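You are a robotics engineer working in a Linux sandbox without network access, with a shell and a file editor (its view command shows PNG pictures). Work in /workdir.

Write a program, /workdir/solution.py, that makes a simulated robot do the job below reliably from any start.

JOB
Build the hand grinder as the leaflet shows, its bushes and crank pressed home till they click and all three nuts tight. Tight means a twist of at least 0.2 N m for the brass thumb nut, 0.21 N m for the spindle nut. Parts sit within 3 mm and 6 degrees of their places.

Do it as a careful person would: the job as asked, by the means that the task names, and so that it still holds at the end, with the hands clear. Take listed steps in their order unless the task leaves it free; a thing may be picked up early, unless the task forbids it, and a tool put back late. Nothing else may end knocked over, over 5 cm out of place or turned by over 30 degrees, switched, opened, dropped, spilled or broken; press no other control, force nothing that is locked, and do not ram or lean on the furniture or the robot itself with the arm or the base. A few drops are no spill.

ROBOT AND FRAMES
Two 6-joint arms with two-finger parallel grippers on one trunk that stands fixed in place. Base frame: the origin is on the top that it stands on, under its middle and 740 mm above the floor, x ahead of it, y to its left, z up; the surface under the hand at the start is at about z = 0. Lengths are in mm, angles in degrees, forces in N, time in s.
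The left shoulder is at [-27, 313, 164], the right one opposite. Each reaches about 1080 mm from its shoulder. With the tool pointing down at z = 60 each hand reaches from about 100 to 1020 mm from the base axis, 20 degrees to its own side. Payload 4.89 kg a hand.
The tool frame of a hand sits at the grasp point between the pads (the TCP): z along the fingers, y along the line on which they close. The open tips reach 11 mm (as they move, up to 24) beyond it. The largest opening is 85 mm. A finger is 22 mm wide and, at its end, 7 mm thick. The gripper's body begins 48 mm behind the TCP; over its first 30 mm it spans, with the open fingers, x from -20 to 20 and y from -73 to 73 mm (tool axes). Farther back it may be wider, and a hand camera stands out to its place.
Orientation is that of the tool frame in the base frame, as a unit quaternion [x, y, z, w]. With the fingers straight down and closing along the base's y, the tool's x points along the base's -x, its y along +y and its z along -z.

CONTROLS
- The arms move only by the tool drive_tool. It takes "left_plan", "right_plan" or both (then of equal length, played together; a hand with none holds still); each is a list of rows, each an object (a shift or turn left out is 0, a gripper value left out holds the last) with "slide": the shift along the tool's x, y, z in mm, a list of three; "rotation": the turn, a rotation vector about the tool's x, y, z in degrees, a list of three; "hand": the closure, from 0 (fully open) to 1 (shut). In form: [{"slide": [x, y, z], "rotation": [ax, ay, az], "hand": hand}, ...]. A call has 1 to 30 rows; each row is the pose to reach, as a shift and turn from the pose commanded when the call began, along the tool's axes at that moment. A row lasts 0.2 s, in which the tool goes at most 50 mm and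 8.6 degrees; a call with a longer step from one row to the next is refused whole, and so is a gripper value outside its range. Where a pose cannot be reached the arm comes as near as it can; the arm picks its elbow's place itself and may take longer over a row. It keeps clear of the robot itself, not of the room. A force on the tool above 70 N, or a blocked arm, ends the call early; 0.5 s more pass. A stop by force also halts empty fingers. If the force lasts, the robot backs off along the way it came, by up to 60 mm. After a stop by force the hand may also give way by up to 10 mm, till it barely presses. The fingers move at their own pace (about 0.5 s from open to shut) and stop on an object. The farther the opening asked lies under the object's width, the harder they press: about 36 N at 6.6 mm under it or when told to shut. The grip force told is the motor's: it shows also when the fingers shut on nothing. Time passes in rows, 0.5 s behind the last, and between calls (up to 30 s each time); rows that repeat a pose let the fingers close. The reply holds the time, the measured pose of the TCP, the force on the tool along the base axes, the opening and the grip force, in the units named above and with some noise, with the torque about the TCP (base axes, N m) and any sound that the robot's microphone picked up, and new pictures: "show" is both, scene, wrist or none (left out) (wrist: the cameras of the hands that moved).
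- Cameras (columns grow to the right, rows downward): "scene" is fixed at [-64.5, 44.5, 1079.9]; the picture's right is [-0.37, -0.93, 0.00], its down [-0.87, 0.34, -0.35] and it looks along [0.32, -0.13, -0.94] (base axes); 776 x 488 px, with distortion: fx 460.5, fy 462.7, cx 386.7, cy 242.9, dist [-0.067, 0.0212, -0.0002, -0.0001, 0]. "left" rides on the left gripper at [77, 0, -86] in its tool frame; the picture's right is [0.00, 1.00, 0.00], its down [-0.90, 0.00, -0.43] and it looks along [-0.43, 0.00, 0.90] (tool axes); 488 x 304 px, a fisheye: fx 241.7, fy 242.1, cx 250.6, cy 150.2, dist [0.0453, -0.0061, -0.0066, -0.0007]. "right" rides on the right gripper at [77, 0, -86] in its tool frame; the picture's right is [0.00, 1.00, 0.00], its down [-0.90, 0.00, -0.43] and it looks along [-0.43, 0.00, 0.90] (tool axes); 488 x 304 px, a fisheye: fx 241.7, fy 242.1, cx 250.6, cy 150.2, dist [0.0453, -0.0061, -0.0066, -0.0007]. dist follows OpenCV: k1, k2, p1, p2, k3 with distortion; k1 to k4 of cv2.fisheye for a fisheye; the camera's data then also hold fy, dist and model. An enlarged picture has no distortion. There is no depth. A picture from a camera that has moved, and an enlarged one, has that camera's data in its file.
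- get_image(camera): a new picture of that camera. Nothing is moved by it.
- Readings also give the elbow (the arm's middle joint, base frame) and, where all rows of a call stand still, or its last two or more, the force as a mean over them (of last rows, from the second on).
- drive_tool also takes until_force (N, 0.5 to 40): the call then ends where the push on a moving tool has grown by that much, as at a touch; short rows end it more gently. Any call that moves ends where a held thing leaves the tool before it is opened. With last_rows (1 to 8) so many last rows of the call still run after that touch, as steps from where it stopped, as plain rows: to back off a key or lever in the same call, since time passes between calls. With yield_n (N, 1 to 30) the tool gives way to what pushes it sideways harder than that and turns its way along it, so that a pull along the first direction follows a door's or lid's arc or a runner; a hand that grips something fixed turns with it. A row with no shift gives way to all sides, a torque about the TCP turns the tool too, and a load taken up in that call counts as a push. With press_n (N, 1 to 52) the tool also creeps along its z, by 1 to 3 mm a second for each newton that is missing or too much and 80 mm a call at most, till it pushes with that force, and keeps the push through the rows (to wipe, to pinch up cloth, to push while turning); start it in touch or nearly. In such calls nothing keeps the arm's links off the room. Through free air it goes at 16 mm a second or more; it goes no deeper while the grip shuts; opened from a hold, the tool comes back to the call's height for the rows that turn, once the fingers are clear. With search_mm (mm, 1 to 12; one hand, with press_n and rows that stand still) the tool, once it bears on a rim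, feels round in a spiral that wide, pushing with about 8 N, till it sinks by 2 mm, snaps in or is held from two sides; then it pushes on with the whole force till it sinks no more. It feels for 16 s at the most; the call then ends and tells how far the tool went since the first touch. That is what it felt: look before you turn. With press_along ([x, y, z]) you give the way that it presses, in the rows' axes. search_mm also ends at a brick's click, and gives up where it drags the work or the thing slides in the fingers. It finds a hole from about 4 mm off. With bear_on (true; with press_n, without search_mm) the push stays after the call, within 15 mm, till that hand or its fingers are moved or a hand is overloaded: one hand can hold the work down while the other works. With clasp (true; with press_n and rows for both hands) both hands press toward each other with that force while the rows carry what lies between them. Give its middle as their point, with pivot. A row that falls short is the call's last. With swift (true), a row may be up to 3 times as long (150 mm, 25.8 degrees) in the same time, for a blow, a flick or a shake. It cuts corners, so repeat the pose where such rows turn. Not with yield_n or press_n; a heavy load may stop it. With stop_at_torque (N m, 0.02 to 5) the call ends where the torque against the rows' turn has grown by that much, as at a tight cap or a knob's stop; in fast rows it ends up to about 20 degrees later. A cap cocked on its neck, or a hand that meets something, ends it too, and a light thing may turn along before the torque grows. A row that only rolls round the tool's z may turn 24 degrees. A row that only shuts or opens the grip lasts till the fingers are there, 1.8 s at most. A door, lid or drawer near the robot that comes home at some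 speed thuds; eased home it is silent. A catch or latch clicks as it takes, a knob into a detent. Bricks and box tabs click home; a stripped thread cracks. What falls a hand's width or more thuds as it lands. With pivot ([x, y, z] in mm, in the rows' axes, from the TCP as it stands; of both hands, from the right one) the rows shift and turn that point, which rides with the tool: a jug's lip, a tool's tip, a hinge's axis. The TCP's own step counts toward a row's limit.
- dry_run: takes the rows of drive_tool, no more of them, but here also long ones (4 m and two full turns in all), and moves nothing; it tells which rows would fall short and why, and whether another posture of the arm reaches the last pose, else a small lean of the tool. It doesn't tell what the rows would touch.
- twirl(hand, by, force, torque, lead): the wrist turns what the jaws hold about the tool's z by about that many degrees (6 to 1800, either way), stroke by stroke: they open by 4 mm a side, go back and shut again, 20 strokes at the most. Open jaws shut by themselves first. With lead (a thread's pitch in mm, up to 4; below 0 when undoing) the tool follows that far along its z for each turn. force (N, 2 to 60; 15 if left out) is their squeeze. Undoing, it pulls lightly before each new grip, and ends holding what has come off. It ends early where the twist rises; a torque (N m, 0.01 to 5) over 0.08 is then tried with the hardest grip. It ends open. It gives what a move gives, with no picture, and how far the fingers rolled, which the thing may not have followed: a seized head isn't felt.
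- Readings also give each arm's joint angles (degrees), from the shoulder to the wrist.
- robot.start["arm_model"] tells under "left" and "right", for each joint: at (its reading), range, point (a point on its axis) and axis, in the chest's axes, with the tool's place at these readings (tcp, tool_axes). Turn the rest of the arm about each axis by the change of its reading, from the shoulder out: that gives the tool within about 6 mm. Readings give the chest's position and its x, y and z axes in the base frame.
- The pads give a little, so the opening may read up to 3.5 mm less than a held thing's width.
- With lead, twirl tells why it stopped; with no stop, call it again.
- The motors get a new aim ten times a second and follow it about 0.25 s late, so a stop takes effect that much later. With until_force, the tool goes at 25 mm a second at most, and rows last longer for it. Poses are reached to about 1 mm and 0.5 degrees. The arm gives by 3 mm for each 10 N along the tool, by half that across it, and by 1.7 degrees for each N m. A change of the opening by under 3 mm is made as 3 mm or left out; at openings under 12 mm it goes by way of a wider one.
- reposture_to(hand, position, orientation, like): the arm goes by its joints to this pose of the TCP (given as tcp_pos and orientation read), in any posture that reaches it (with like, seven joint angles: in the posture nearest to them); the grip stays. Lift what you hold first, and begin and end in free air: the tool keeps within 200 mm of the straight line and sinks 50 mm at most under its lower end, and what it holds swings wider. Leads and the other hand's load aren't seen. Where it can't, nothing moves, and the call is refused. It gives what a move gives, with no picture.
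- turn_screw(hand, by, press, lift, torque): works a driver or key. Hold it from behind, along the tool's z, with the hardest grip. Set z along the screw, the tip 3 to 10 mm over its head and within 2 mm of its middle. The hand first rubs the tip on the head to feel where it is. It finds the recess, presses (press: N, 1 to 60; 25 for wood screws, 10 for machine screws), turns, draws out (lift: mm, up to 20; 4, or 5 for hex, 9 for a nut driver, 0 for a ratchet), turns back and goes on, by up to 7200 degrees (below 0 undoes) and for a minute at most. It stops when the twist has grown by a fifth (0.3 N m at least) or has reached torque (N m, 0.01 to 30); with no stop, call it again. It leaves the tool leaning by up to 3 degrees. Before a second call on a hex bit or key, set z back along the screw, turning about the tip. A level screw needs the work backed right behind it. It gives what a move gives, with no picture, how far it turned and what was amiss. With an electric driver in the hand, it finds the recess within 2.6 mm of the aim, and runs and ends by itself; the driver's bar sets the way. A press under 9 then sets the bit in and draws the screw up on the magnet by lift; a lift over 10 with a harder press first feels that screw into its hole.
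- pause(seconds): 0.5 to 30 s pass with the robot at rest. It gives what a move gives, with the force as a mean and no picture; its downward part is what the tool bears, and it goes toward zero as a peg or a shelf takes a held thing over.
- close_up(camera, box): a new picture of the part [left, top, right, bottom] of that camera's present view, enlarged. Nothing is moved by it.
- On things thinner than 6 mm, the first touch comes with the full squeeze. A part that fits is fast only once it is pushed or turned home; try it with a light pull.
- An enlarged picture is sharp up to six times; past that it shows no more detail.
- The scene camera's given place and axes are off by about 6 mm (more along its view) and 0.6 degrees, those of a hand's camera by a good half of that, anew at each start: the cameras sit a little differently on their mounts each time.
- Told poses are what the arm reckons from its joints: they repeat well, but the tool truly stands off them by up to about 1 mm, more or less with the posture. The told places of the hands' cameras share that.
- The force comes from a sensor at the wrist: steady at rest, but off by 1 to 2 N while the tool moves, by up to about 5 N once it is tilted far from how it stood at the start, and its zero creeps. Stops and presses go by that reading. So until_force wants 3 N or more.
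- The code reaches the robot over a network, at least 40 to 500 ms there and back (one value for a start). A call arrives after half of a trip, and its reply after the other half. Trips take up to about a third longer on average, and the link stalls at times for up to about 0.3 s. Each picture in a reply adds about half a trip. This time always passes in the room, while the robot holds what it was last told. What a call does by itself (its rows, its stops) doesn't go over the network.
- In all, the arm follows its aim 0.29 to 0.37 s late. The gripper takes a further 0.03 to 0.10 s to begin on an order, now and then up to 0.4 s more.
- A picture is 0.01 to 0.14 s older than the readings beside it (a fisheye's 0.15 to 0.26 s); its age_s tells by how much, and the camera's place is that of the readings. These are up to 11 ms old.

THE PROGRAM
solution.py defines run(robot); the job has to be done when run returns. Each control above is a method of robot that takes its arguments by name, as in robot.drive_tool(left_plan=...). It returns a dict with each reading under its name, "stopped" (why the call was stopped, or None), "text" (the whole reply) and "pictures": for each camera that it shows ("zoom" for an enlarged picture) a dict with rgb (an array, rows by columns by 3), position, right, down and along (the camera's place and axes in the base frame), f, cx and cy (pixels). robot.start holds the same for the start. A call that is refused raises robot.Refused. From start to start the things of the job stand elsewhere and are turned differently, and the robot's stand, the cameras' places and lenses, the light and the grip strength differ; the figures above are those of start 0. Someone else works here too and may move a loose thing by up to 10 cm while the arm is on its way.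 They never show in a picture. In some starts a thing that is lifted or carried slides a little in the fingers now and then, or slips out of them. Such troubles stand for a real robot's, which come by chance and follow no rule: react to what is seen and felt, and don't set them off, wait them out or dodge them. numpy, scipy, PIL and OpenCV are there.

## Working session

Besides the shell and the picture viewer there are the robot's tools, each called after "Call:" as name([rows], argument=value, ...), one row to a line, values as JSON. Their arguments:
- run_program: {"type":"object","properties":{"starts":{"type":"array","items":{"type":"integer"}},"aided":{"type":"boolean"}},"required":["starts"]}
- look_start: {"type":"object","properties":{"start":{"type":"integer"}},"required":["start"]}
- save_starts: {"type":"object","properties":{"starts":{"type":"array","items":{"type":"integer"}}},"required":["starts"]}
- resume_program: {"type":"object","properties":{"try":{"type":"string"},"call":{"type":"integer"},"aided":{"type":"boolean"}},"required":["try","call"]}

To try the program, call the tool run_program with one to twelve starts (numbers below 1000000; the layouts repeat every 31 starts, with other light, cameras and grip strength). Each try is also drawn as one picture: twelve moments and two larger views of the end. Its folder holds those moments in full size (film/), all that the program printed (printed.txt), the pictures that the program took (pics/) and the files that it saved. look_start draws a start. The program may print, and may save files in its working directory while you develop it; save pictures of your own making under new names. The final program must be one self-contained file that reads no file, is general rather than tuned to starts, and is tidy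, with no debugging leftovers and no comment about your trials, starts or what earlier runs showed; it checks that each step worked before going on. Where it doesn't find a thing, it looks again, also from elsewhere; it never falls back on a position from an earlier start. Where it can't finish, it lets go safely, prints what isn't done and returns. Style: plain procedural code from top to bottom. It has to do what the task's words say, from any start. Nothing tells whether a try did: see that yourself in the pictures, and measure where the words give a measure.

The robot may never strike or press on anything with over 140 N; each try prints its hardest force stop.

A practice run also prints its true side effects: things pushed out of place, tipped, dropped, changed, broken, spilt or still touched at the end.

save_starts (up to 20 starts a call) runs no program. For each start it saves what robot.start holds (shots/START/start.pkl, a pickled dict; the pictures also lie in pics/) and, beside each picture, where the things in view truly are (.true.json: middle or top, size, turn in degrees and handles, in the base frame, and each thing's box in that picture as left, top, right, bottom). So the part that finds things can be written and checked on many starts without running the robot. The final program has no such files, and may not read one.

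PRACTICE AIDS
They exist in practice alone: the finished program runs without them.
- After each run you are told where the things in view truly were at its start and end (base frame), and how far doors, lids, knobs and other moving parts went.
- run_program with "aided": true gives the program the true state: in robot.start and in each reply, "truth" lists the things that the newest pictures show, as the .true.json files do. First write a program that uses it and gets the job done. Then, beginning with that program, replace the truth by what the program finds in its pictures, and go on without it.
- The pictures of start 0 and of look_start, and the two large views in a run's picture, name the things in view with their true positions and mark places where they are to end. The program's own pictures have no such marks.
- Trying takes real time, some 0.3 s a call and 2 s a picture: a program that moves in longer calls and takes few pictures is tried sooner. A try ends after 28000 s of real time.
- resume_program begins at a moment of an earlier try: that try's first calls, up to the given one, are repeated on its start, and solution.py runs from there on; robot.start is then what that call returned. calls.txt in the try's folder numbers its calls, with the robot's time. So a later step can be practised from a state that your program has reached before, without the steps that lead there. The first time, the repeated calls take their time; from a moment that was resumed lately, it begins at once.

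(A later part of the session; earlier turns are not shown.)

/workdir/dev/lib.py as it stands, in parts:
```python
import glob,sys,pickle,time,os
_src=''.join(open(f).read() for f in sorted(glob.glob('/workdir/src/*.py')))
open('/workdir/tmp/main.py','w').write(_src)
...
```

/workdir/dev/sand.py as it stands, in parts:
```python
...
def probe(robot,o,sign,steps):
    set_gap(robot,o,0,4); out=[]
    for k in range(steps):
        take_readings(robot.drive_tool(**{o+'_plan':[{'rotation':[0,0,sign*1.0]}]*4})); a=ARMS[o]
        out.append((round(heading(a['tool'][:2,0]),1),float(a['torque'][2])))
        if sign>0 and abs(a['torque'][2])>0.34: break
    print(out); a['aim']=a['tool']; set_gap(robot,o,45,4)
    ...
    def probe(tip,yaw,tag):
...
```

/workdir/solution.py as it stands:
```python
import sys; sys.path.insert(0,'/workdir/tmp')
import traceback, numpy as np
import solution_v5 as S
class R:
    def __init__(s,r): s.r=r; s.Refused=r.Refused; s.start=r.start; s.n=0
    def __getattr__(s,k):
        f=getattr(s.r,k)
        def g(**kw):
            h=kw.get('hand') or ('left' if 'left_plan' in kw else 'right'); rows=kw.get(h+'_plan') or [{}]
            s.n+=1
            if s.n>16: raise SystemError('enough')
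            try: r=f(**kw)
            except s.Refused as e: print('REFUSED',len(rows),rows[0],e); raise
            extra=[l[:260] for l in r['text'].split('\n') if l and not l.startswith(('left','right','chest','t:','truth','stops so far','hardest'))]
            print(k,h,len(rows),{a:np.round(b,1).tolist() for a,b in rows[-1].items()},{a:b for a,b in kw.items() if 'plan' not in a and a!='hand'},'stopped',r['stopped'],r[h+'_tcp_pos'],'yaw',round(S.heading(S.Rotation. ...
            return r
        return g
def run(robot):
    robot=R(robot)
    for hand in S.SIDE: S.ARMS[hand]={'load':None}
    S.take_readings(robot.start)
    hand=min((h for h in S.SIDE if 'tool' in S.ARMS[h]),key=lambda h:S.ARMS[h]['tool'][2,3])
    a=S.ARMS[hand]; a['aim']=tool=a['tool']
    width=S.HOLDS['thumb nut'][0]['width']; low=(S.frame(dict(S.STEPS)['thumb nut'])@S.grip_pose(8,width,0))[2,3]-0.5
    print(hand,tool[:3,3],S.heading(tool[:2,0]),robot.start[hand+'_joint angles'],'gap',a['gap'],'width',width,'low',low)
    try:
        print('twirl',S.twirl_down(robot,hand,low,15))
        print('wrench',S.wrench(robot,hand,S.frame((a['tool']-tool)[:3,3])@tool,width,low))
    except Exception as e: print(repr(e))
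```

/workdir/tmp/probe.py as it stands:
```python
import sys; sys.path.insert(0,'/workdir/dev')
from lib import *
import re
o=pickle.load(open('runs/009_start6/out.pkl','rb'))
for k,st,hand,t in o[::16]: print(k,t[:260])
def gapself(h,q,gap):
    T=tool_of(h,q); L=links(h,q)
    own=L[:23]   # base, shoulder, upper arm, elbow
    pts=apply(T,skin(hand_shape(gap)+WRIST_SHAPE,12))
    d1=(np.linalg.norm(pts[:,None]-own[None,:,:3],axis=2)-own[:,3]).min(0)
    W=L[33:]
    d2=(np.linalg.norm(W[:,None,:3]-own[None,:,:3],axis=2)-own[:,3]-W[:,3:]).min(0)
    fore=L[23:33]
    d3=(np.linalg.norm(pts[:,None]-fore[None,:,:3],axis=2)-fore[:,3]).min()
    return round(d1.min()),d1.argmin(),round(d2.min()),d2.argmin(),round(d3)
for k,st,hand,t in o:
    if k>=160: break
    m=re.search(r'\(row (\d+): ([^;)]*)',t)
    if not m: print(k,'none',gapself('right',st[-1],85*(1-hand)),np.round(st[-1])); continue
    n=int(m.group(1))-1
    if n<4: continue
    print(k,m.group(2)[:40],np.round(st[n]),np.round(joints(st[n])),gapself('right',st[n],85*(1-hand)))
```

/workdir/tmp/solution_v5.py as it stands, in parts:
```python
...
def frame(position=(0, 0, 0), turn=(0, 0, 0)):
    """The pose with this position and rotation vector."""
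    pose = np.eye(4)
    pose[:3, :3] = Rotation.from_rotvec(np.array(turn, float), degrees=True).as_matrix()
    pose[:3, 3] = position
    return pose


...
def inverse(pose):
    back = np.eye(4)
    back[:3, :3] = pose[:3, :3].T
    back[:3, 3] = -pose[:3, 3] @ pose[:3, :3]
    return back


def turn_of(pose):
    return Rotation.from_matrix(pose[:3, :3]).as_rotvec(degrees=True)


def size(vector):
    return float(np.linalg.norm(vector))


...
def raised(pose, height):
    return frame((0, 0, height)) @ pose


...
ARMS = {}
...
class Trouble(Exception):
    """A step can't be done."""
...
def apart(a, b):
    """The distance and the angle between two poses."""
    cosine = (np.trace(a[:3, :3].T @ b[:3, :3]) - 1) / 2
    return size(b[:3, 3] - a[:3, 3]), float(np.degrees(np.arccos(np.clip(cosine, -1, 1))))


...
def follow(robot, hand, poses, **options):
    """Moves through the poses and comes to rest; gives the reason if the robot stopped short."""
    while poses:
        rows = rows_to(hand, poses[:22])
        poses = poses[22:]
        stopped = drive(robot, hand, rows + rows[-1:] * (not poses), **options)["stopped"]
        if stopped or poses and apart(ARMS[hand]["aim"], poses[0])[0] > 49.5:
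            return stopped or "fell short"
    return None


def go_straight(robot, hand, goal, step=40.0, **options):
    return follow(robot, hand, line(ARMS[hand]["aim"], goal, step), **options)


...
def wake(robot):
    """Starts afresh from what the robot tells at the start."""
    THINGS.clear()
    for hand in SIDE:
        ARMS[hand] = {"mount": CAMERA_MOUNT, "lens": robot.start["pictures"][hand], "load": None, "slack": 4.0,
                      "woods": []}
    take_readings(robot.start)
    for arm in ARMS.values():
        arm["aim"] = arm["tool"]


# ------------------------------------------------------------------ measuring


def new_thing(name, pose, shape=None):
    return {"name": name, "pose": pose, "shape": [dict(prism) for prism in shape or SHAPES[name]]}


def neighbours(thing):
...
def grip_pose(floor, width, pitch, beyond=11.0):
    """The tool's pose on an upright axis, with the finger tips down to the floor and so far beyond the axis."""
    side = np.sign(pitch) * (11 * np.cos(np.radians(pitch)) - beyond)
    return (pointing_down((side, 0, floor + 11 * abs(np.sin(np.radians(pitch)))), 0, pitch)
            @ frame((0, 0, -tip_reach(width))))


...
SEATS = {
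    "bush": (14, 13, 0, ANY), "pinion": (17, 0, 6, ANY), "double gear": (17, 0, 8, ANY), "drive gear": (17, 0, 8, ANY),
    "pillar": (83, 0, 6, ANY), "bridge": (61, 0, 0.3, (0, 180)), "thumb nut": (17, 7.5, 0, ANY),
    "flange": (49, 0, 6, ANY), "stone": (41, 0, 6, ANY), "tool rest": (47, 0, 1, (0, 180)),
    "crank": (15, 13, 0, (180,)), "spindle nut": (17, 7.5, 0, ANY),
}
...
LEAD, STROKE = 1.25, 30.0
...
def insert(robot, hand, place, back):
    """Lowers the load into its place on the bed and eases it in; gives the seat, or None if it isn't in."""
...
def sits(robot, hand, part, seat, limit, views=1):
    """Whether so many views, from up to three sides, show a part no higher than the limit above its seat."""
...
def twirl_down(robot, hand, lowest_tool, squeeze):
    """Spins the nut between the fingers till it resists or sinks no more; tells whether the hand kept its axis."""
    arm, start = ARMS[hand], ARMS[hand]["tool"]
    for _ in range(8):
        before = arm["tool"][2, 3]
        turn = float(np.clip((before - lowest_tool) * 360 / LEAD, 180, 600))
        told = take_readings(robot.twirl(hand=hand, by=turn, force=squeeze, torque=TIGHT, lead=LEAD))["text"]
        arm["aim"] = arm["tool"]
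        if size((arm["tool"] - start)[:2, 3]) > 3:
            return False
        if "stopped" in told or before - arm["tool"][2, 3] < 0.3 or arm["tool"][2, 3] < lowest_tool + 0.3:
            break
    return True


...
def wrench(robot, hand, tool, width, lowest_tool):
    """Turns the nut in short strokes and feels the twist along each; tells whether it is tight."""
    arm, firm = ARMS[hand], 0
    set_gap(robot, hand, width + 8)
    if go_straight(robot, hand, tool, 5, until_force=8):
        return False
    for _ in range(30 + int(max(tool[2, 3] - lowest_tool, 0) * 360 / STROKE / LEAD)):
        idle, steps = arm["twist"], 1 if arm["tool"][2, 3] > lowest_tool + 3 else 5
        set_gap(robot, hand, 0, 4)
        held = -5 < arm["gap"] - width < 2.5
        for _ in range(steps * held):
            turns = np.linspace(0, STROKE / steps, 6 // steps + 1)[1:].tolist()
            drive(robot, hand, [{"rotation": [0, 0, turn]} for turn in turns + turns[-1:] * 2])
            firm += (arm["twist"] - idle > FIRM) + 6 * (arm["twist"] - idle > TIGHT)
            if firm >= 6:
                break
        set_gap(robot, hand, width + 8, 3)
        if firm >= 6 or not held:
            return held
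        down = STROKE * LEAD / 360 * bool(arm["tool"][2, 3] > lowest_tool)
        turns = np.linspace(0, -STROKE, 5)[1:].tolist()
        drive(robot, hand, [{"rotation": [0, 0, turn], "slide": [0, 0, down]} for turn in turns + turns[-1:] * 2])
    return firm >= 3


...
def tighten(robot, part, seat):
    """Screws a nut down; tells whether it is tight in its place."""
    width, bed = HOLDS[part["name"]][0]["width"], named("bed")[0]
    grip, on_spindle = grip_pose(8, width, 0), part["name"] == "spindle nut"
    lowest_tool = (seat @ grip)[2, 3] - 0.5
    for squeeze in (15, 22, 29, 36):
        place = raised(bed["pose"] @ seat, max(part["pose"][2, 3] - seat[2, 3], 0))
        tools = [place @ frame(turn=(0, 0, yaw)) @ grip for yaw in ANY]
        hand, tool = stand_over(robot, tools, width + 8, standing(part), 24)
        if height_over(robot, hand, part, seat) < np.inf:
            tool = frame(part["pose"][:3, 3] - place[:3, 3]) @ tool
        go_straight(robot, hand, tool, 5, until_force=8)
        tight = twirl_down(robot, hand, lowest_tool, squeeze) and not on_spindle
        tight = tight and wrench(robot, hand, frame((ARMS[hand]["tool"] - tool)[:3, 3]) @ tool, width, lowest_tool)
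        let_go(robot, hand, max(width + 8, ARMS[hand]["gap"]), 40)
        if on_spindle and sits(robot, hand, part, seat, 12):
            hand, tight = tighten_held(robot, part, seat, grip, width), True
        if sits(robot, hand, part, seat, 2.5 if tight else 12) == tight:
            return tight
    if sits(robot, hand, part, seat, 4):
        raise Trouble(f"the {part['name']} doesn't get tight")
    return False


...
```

```bash
cd /workdir; cp solution.py tmp/probe.py; python3 - <<'E'
import glob
def sub(a,b):
    hits=[f for f in glob.glob('src/*.py') if a in open(f).read()]
    assert len(hits)==1 and open(hits[0]).read().count(a)==1,(a,hits)
    s=open(hits[0]).read(); open(hits[0],'w').write(s.replace(a,b))
sub('''        if stopped or poses and apart(ARMS[hand]["aim"], poses[0])[0] > 49.5:
''','''        if stopped or poses and np.greater(apart(ARMS[hand]["aim"], poses[0]), (49.5, 8.55)).any():
''')
sub('''    arm, start = ARMS[hand], ARMS[hand]["tool"]
    for _ in range(8):
        before = arm["tool"][2, 3]
        turn = float(np.clip((before - lowest_tool) * 360 / LEAD, 180, 600))
''','''    arm, start, rolled = ARMS[hand], ARMS[hand]["tool"], 0.0
    for _ in range(8):
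        before = arm["tool"]
        turn = float(np.clip((before[2, 3] - lowest_tool) * 360 / LEAD, 180, 600))
''')
sub('''        arm["aim"] = arm["tool"]
        if size((arm["tool"] - start)[:2, 3]) > 3:
            return False
        if "stopped" in told or before - arm["tool"][2, 3] < 0.3 or arm["tool"][2, 3] < lowest_tool + 0.3:
            break
    return True
''','''        arm["aim"] = arm["tool"]
        rolled += turn_of(inverse(before) @ arm["tool"])[2]
        if size((arm["tool"] - start)[:2, 3]) > 3:
            return False
        if "stopped" in told or (before - arm["tool"])[2, 3] < 0.3 or arm["tool"][2, 3] < lowest_tool + 0.3:
            break
    for _ in range(int(abs(rolled) / 90)):  # unwinds the wrist the way that it came
        go_straight(robot, hand, arm["aim"] @ frame(turn=(0, 0, -90 * np.sign(rolled))), until_force=8)
    return True
''')
sub('''        held = -5 < arm["gap"] - width < 2.5
        for _ in range(steps * held):
''','''        held = -5 < arm["gap"] - width < 2.5
        too_high = arm["gap"] - width <= -5 and arm["tool"][2, 3] > lowest_tool + 1.5
        for _ in range(steps * held):
''')
sub('''        if firm >= 6 or not held:
            return held
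''','''        if too_high:
            go_straight(robot, hand, raised(arm["aim"], max(lowest_tool - arm["tool"][2, 3], -4)), 5, until_force=8)
            continue
        if firm >= 6 or not held:
            return held
''')
sub('''            tool = frame(part["pose"][:3, 3] - place[:3, 3]) @ tool
        go_straight(robot, hand, tool, 5, until_force=8)
''','''            tool = frame(part["pose"][:3, 3] - place[:3, 3]) @ tool
        tool = raised(tool, min(highest_tool - tool[2, 3], 0))
        go_straight(robot, hand, tool, 5, until_force=8)
''')
sub('''    lowest_tool = (seat @ grip)[2, 3] - 0.5
    for squeeze in (15, 22, 29, 36):
''','''    lowest_tool, highest_tool = (seat @ grip)[2, 3] + (-0.5, SEATS[part["name"]][1])
    for squeeze in (15, 22, 29, 36):
''')
sub('''    if sits(robot, hand, part, seat, 4):
        raise Trouble(f"the {part['name']} doesn't get tight")
    return False
''','''    seated = sits(robot, hand, part, seat, 4)
    if seated and not tight:
        raise Trouble(f"the {part['name']} doesn't get tight")
    return seated
''')
E
cat src/*.py > tmp/solution_v6.py; python3 -m py_compile tmp/solution_v6.py; diff tmp/solution_v5.py tmp/solution_v6.py | head -80; awk 'length>120' tmp/solution_v6.py; sed -n 1829,1846p tmp/solution_v6.py; grep -n '"thumb nut"\|"spindle nut"' tmp/solution_v6.py | head; python3 - <<'E'
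import sys; sys.path.insert(0,'/workdir/tmp')
import solution_v6 as S
seat=S.frame(dict(S.STEPS)['thumb nut']); g=S.grip_pose(8,26.6,0)
print((seat@g)[2,3]+(-0.5,7.5))
s=open('/workdir/tmp/probe.py').read().replace('solution_v5','solution_v6').replace('s.n>16','s.n>LIM[0]').replace('class R:','LIM=[60]\nclass R:').replace("    try:\n        print('twirl'","    if hand=='left': LIM[0]=24\n    try:\n        print('twirl'")
open('/workdir/solution.py','w').write(s)
E
```

```text
686c686
<         if stopped or poses and apart(ARMS[hand]["aim"], poses[0])[0] > 49.5:
---
>         if stopped or poses and np.greater(apart(ARMS[hand]["aim"], poses[0]), (49.5, 8.55)).any():
2125c2125
<     arm, start = ARMS[hand], ARMS[hand]["tool"]
---
>     arm, start, rolled = ARMS[hand], ARMS[hand]["tool"], 0.0
2127,2128c2127,2128
<         before = arm["tool"][2, 3]
<         turn = float(np.clip((before - lowest_tool) * 360 / LEAD, 180, 600))
---
>         before = arm["tool"]
>         turn = float(np.clip((before[2, 3] - lowest_tool) * 360 / LEAD, 180, 600))
2130a2131
>         rolled += turn_of(inverse(before) @ arm["tool"])[2]
2133c2134
<         if "stopped" in told or before - arm["tool"][2, 3] < 0.3 or arm["tool"][2, 3] < lowest_tool + 0.3:
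---
>         if "stopped" in told or (before - arm["tool"])[2, 3] < 0.3 or arm["tool"][2, 3] < lowest_tool + 0.3:
2134a2136,2137
>     for _ in range(int(abs(rolled) / 90)):  # unwinds the wrist the way that it came
>         go_straight(robot, hand, arm["aim"] @ frame(turn=(0, 0, -90 * np.sign(rolled))), until_force=8)
2198a2202
>         too_high = arm["gap"] - width <= -5 and arm["tool"][2, 3] > lowest_tool + 1.5
2205a2210,2212
>         if too_high:
>             go_straight(robot, hand, raised(arm["aim"], max(lowest_tool - arm["tool"][2, 3], -4)), 5, until_force=8)
>             continue
2235c2242
<     lowest_tool = (seat @ grip)[2, 3] - 0.5
---
>     lowest_tool, highest_tool = (seat @ grip)[2, 3] + (-0.5, SEATS[part["name"]][1])
2241a2249
>         tool = raised(tool, min(highest_tool - tool[2, 3], 0))
2250c2258,2259
<     if sits(robot, hand, part, seat, 4):
---
>     seated = sits(robot, hand, part, seat, 4)
>     if seated and not tight:
2252c2261
<     return False
---
>     return seated
# is turned to and fro to ease it in, and the turns that it may have on the bed.

SEATS = {
    "bush": (14, 13, 0, ANY), "pinion": (17, 0, 6, ANY), "double gear": (17, 0, 8, ANY), "drive gear": (17, 0, 8, ANY),
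    "pillar": (83, 0, 6, ANY), "bridge": (61, 0, 0.3, (0, 180)), "thumb nut": (17, 7.5, 0, ANY),
    "flange": (49, 0, 6, ANY), "stone": (41, 0, 6, ANY), "tool rest": (47, 0, 1, (0, 180)),
    "crank": (15, 13, 0, (180,)), "spindle nut": (17, 7.5, 0, ANY),
}
STEPS = [
    ("bush", (46, 0, 15)), ("bush", (0, 0, 15)), ("bush", (-46, 0, 15)), ("pinion", (46, 0, 20.2)),
    ("double gear", (0, 0, 20.2)), ("pillar", (92, 0, 14.4)), ("pillar", (-92, 0, 14.4)),
    ("drive gear", (-46, 0, 20.2)), ("bridge", (0, 0, 70.6)), ("thumb nut", (92, 0, 80.8)),
    ("thumb nut", (-92, 0, 80.8)), ("flange", (46, 0, 83)), ("stone", (46, 0, 91)), ("flange", (46, 0, 107.3)),
    ("spindle nut", (46, 0, 115.3)), ("tool rest", (46, -44, 14.6)), ("crank", (-46, 0, 98)),
]
TO_DO = []
FIRM, TIGHT = 0.235, 0.32  # N m: a nut is turned till it feels tight once or firm six times; three times will do
LEAD, STROKE = 1.25, 30.0
97:    "thumb nut": [rod(7.9, 0, 3, "yellow"), rod(13.2, 3, 14, "yellow"), rod(4.4, 0.6, 13.3, "bore")],
102:    "spindle nut": [rod(9, 0, 3.2, "dark"), rod(15.2, 3.2, 15, "dark"), rod(4.4, 0.6, 14.3, "bore")],
934:               "thumb nut": "yellow", "bush": "orange"}
940:    "thumb nut": [(0, 0), (90, 0), (180, 0)], "stone": [(0, 0), (90, 0)], "spindle nut": [(0, 0), (90, 0), (180, 0)],
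944:ROUND = ("bush", "pinion", "double gear", "drive gear", "pillar", "flange", "thumb nut", "stone", "spindle nut")
1646:    "thumb nut": [hold(4, 3.4, 14, 26.6)],
1651:    "spindle nut": [hold(3.5, 3.4, 15, 30.6)],
1833:    "pillar": (83, 0, 6, ANY), "bridge": (61, 0, 0.3, (0, 180)), "thumb nut": (17, 7.5, 0, ANY),
1835:    "crank": (15, 13, 0, (180,)), "spindle nut": (17, 7.5, 0, ANY),
1840:    ("drive gear", (-46, 0, 20.2)), ("bridge", (0, 0, 70.6)), ("thumb nut", (92, 0, 80.8)),
[112.29552614 120.29552614]
```

Call:
resume_program(try="065_start277", call=708)

```text
start 277: the program ran to its end; ended at 1395 s after 24 calls; force stops 0; side effects: hg nut1 is still touched; picture: runs/068_start277/film.png
truly, at the start (base frame, mm): grinder bed middle [286.0, 0.0, 49.0], turned -90.0 degrees; drive gear middle [124.0, 160.0, 46.0], turned 14.0 degrees; double gear middle [470.0, 248.0, 31.0], turned -174.0 degrees; pinion spindle middle [288.0, 191.0, 56.0], turned 157.0 degrees; spacer pillar middle [446.0, -157.0, 50.0], turned -95.0 degrees; spacer pillar middle [441.0, -212.0, 50.0], turned -95.0 degrees; bridge bar middle [429.0, -2.0, 5.0], turned -104.0 degrees; steel flange middle [332.0, -233.0, 4.0], turned 15.0 degrees; small grindstone middle [321.0, -406.0, 8.0], turned -18.0 degrees; steel flange middle [162.0, -179.0, 4.0], turned 161.0 degrees; tool rest middle [302.0, -163.0, 42.0], turned 153.0 degrees; bronze bush middle [173.0, -91.0, 11.0], turned 63.0 degrees; bronze bush middle [201.0, 63.0, 11.0], turned -116.0 degrees; bronze bush middle [528.0, 298.0, 11.0], turned -171.0 degrees; brass thumb nut middle [154.0, -363.0, 7.0], turned -103.0 degrees; brass thumb nut middle [198.0, 1.0, 7.0], turned -71.0 degrees
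truly, at the end (base frame, mm): grinder bed middle [285.0, 0.0, 49.0], turned -90.0 degrees; drive gear middle [294.0, 46.0, 66.0], turned 30.0 degrees; double gear middle [294.0, 0.0, 54.0], turned 128.0 degrees; pinion spindle middle [295.0, -46.0, 76.0], turned 108.0 degrees; spacer pillar middle [294.0, -92.0, 43.0], turned -57.0 degrees; bridge bar middle [295.0, 0.0, 76.0], turned -90.0 degrees; steel flange middle [332.0, -233.0, 4.0], turned 15.0 degrees; small grindstone middle [321.0, -406.0, 8.0], turned -18.0 degrees; steel flange middle [162.0, -179.0, 4.0], turned 161.0 degrees; tool rest middle [288.0, -190.0, 9.0], turned 153.0 degrees; brass thumb nut middle [154.0, -363.0, 7.0], turned -103.0 degrees; brass thumb nut middle [294.0, -92.0, 95.0], turned 90.0 degrees; spindle nut middle [196.0, -304.0, 8.0], turned -112.0 degrees; hand crank middle [403.0, -292.0, 53.0], turned 108.0 degrees; peg block middle [360.0, -214.0, 27.0], turned -59.0 degrees; leaflet middle [612.0, -50.0, 133.0], turned -91.0 degrees
293.4, -90.5, 122.6] yaw 105.1 j -23.1 gap 25.8 grip 31.1 F [4.9, 2.0, 0.5] T 0.01 []
drive_tool left 3 {'hand': 0.6} {} stopped None [293.5, -90.4, 122.6] yaw 105.1 j -23.1 gap 34.6 grip 0.1 F [0.1, -0.3, 0.6] T -0.01 []
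drive_tool left 6 {'rotation': [0.0, 0.0, -30.0], 'slide': [0.0, 0.0, 0.1]} {} stopped None [292.3, -91.2, 122.6] yaw 135.0 j 6.8 gap 34.6 grip 0.1 F [0.8, -0.3, 0.6] T 0.01 []
drive_tool left 4 {'hand': 1.0} {} stopped None [292.6, -90.9, 122.8] yaw 135.0 j 6.8 gap 25.8 grip 30.4 F [2.7, 1.4, 1.2] T -0.01 []
drive_tool left 8 {'rotation': [0.0, 0.0, 30.0]} {} stopped None [293.5, -90.4, 122.7] yaw 104.8 j -23.4 gap 25.8 grip 31.0 F [2.5, 3.3, 1.1] T 0.04 []
drive_tool left 3 {'hand': 0.6} {} stopped None [293.6, -90.3, 122.7] yaw 104.7 j -23.5 gap 34.6 grip 0.1 F [0.5, 0.1, 0.8] T 0.02 []
drive_tool left 6 {'rotation': [0.0, 0.0, -30.0], 'slide': [0.0, 0.0, 0.1]} {} stopped None [292.3, -90.9, 122.4] yaw 135.0 j 6.8 gap 34.6 grip 0.0 F [1.1, -0.3, 0.5] T -0.01 []
drive_tool left 4 {'hand': 1.0} {} stopped None [292.7, -90.6, 122.5] yaw 135.0 j 6.8 gap 25.8 grip 31.1 F [2.4, 1.2, 0.9] T 0.0 []
drive_tool left 8 {'rotation': [0.0, 0.0, 30.0]} {} stopped None [293.5, -90.1, 122.5] yaw 105.0 j -23.1 gap 25.8 grip 31.2 F [2.4, 3.5, 1.0] T 0.02 []
drive_tool left 3 {'hand': 0.6} {} stopped None [293.6, -90.1, 122.5] yaw 105.0 j -23.2 gap 34.6 grip 0.0 F [0.2, -0.4, 0.7] T -0.01 []
drive_tool left 6 {'rotation': [0.0, 0.0, -30.0], 'slide': [0.0, 0.0, 0.1]} {} stopped None [292.2, -91.0, 122.7] yaw 134.7 j 6.6 gap 34.6 grip 0.0 F [-0.1, -0.6, 0.8] T 0.0 []
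drive_tool left 4 {'hand': 1.0} {} stopped None [292.6, -90.7, 122.8] yaw 135.2 j 7.1 gap 25.8 grip 30.6 F [2.0, 1.5, 1.2] T -0.01 []
drive_tool left 8 {'rotation': [0.0, 0.0, 30.0]} {} stopped None [293.5, -90.0, 122.4] yaw 105.0 j -23.1 gap 25.8 grip 30.6 F [2.1, 3.5, 0.8] T 0.0 []
drive_tool left 3 {'hand': 0.6} {} stopped None [293.5, -90.0, 122.4] yaw 105.0 j -23.2 gap 34.6 grip 0.0 F [0.0, -0.1, 0.5] T -0.03 []
drive_tool left 6 {'rotation': [0.0, 0.0, -30.0], 'slide': [0.0, 0.0, 0.1]} {} stopped None [292.9, -91.2, 122.3] yaw 134.9 j 6.7 gap 34.6 grip 0.0 F [0.5, 0.0, 0.3] T -0.01 []
drive_tool left 4 {'hand': 1.0} {} stopped None [293.0, -91.1, 122.4] yaw 134.9 j 6.7 gap 25.8 grip 30.5 F [1.0, 0.8, 0.8] T -0.01 []
drive_tool left 8 {'rotation': [0.0, 0.0, 30.0]} {} stopped None [293.6, -90.5, 122.3] yaw 104.8 j -23.4 gap 25.8 grip 30.9 F [5.0, 1.7, 1.0] T 0.01 []
SystemError('enough')
```

Call:
resume_program(try="065_start230", call=478)

```text
start 230: the program ran to its end; ended at 1135 s after 60 calls; force stops 0; side effects: hg nut1 is still touched; picture: runs/069_start230/film.png
truly, at the start (base frame, mm): grinder bed middle [193.0, -187.0, 49.0], turned -100.0 degrees; drive gear middle [200.0, 99.0, 46.0], turned 42.0 degrees; double gear middle [340.0, 412.0, 31.0], turned 138.0 degrees; pinion spindle middle [158.0, 177.0, 12.0], turned 56.0 degrees; spacer pillar middle [462.0, -226.0, 50.0], turned -98.0 degrees; spacer pillar middle [454.0, -280.0, 50.0], turned -98.0 degrees; bridge bar middle [395.0, 14.0, 5.0], turned 120.0 degrees; steel flange middle [301.0, -497.0, 4.0], turned -42.0 degrees; small grindstone middle [337.0, -394.0, 8.0], turned -67.0 degrees; steel flange middle [628.0, -415.0, 4.0], turned -71.0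 degrees; tool rest middle [473.0, -508.0, 42.0], turned -18.0 degrees; bronze bush middle [233.0, 274.0, 11.0], turned -87.0 degrees; bronze bush middle [295.0, -60.0, 11.0], turned -77.0 degrees; bronze bush middle [435.0, 255.0, 11.0], turned 83.0 degrees; brass thumb nut middle [440.0, -162.0, 7.0], turned -136.0 degrees; brass thumb nut middle [352.0, -282.0, 7.0], turned 8.0 degrees
truly, at the end (base frame, mm): grinder bed middle [222.0, -168.0, 49.0], turned -85.0 degrees; drive gear middle [226.0, -121.0, 66.0], turned 3.0 degrees; double gear middle [231.0, -167.0, 54.0], turned -2.0 degrees; pinion spindle middle [235.0, -213.0, 76.0], turned -92.0 degrees; spacer pillar middle [238.0, -258.0, 43.0], turned -62.0 degrees; spacer pillar middle [222.0, -76.0, 43.0], turned -49.0 degrees; bridge bar middle [230.0, -167.0, 76.0], turned 95.0 degrees; steel flange middle [301.0, -497.0, 4.0], turned -42.0 degrees; small grindstone middle [337.0, -394.0, 8.0], turned -67.0 degrees; steel flange middle [628.0, -415.0, 4.0], turned -71.0 degrees; tool rest middle [473.0, -508.0, 42.0], turned -18.0 degrees; bronze bush middle [235.0, -213.0, 27.0], turned -129.0 degrees; brass thumb nut middle [440.0, -162.0, 7.0], turned -136.0 degrees; brass thumb nut middle [239.0, -259.0, 88.0], turned 20.0 degrees; spindle nut middle [257.0, -386.0, 8.0], turned -140.0 degrees; hand crank middle [435.0, -413.0, 50.0], turned 82.0 degrees
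ive_tool right 3 {'rotation': [0.0, 0.0, 6.0]} {} stopped None [239.5, -258.9, 111.2] yaw -153.9 j -17.8 gap 26.0 grip 33.7 F [-0.1, -0.3, 0.3] T 0.0 []
drive_tool right 3 {'rotation': [0.0, 0.0, 6.0]} {} stopped None [239.4, -259.0, 111.2] yaw -160.0 j -11.6 gap 26.0 grip 34.0 F [0.7, 0.0, 0.1] T -0.03 []
drive_tool right 3 {'hand': 0.6} {} stopped None [239.1, -259.1, 112.5] yaw -160.0 j -11.6 gap 34.5 grip 0.1 F [-0.4, 0.3, -0.3] T 0.01 []
drive_tool right 6 {'rotation': [0.0, 0.0, -30.0], 'slide': [0.0, 0.0, 0.1]} {} stopped None [239.4, -259.1, 111.6] yaw -130.2 j -41.5 gap 34.5 grip 0.1 F [-0.1, 0.1, 0.0] T -0.02 []
drive_tool right 4 {'hand': 1.0} {} stopped None [239.3, -259.0, 111.7] yaw -130.2 j -41.5 gap 26.0 grip 33.4 F [-1.3, 0.3, 0.3] T 0.0 []
drive_tool right 3 {'rotation': [0.0, 0.0, 6.0]} {} stopped None [239.3, -259.0, 111.6] yaw -136.1 j -35.8 gap 26.0 grip 34.3 F [-0.4, 0.2, 0.3] T 0.02 []
drive_tool right 3 {'rotation': [0.0, 0.0, 6.0]} {} stopped None [239.3, -259.0, 111.6] yaw -141.7 j -30.0 gap 26.0 grip 34.1 F [-0.2, -0.2, -0.2] T 0.02 []
drive_tool right 3 {'rotation': [0.0, 0.0, 6.0]} {} stopped None [239.4, -259.0, 111.6] yaw -148.0 j -23.8 gap 26.0 grip 33.5 F [-0.4, -0.4, 0.0] T 0.06 []
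drive_tool right 3 {'rotation': [0.0, 0.0, 6.0]} {} stopped None [239.4, -259.1, 111.6] yaw -153.8 j -18.0 gap 26.0 grip 33.3 F [-0.3, -0.1, 0.4] T 0.05 []
drive_tool right 3 {'rotation': [0.0, 0.0, 6.0]} {} stopped None [239.4, -259.0, 111.5] yaw -159.8 j -11.7 gap 26.0 grip 33.6 F [0.1, -0.3, 0.2] T 0.04 []
drive_tool right 3 {'hand': 0.6} {} stopped None [239.4, -259.0, 111.5] yaw -159.8 j -11.7 gap 34.5 grip 0.2 F [-0.4, -0.1, -0.2] T 0.02 []
drive_tool right 6 {'rotation': [0.0, 0.0, -30.0], 'slide': [0.0, 0.0, 0.0]} {} stopped None [239.4, -259.0, 111.4] yaw -130.2 j -41.4 gap 34.5 grip 0.1 F [-0.3, 0.2, -0.3] T 0.01 []
drive_tool right 4 {'hand': 1.0} {} stopped None [239.2, -258.9, 111.5] yaw -130.2 j -41.4 gap 26.0 grip 33.8 F [-1.1, 0.8, -0.2] T 0.02 []
drive_tool right 3 {'rotation': [0.0, 0.0, 6.0]} {} stopped None [239.2, -259.0, 111.5] yaw -136.0 j -35.7 gap 26.0 grip 33.6 F [-0.1, -0.2, -0.1] T 0.09 []
drive_tool right 3 {'rotation': [0.0, 0.0, 6.0]} {} stopped None [239.3, -259.0, 111.4] yaw -141.6 j -30.0 gap 26.0 grip 33.4 F [0.5, -0.2, 0.6] T 0.16 []
drive_tool right 3 {'rotation': [0.0, 0.0, 6.0]} {} stopped None [239.3, -259.0, 111.4] yaw -147.4 j -24.2 gap 26.0 grip 33.7 F [-0.6, -0.7, 0.4] T 0.07 []
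SystemError('enough')
```

```bash
cd /workdir; cat src/*.py > solution.py; cmp solution.py tmp/solution_v6.py && python3 -m py_compile solution.py && echo installed; ls runs | grep -E "start(261|308|283|299|300|301|302|305|306|309)$"
```

```text
installed
```

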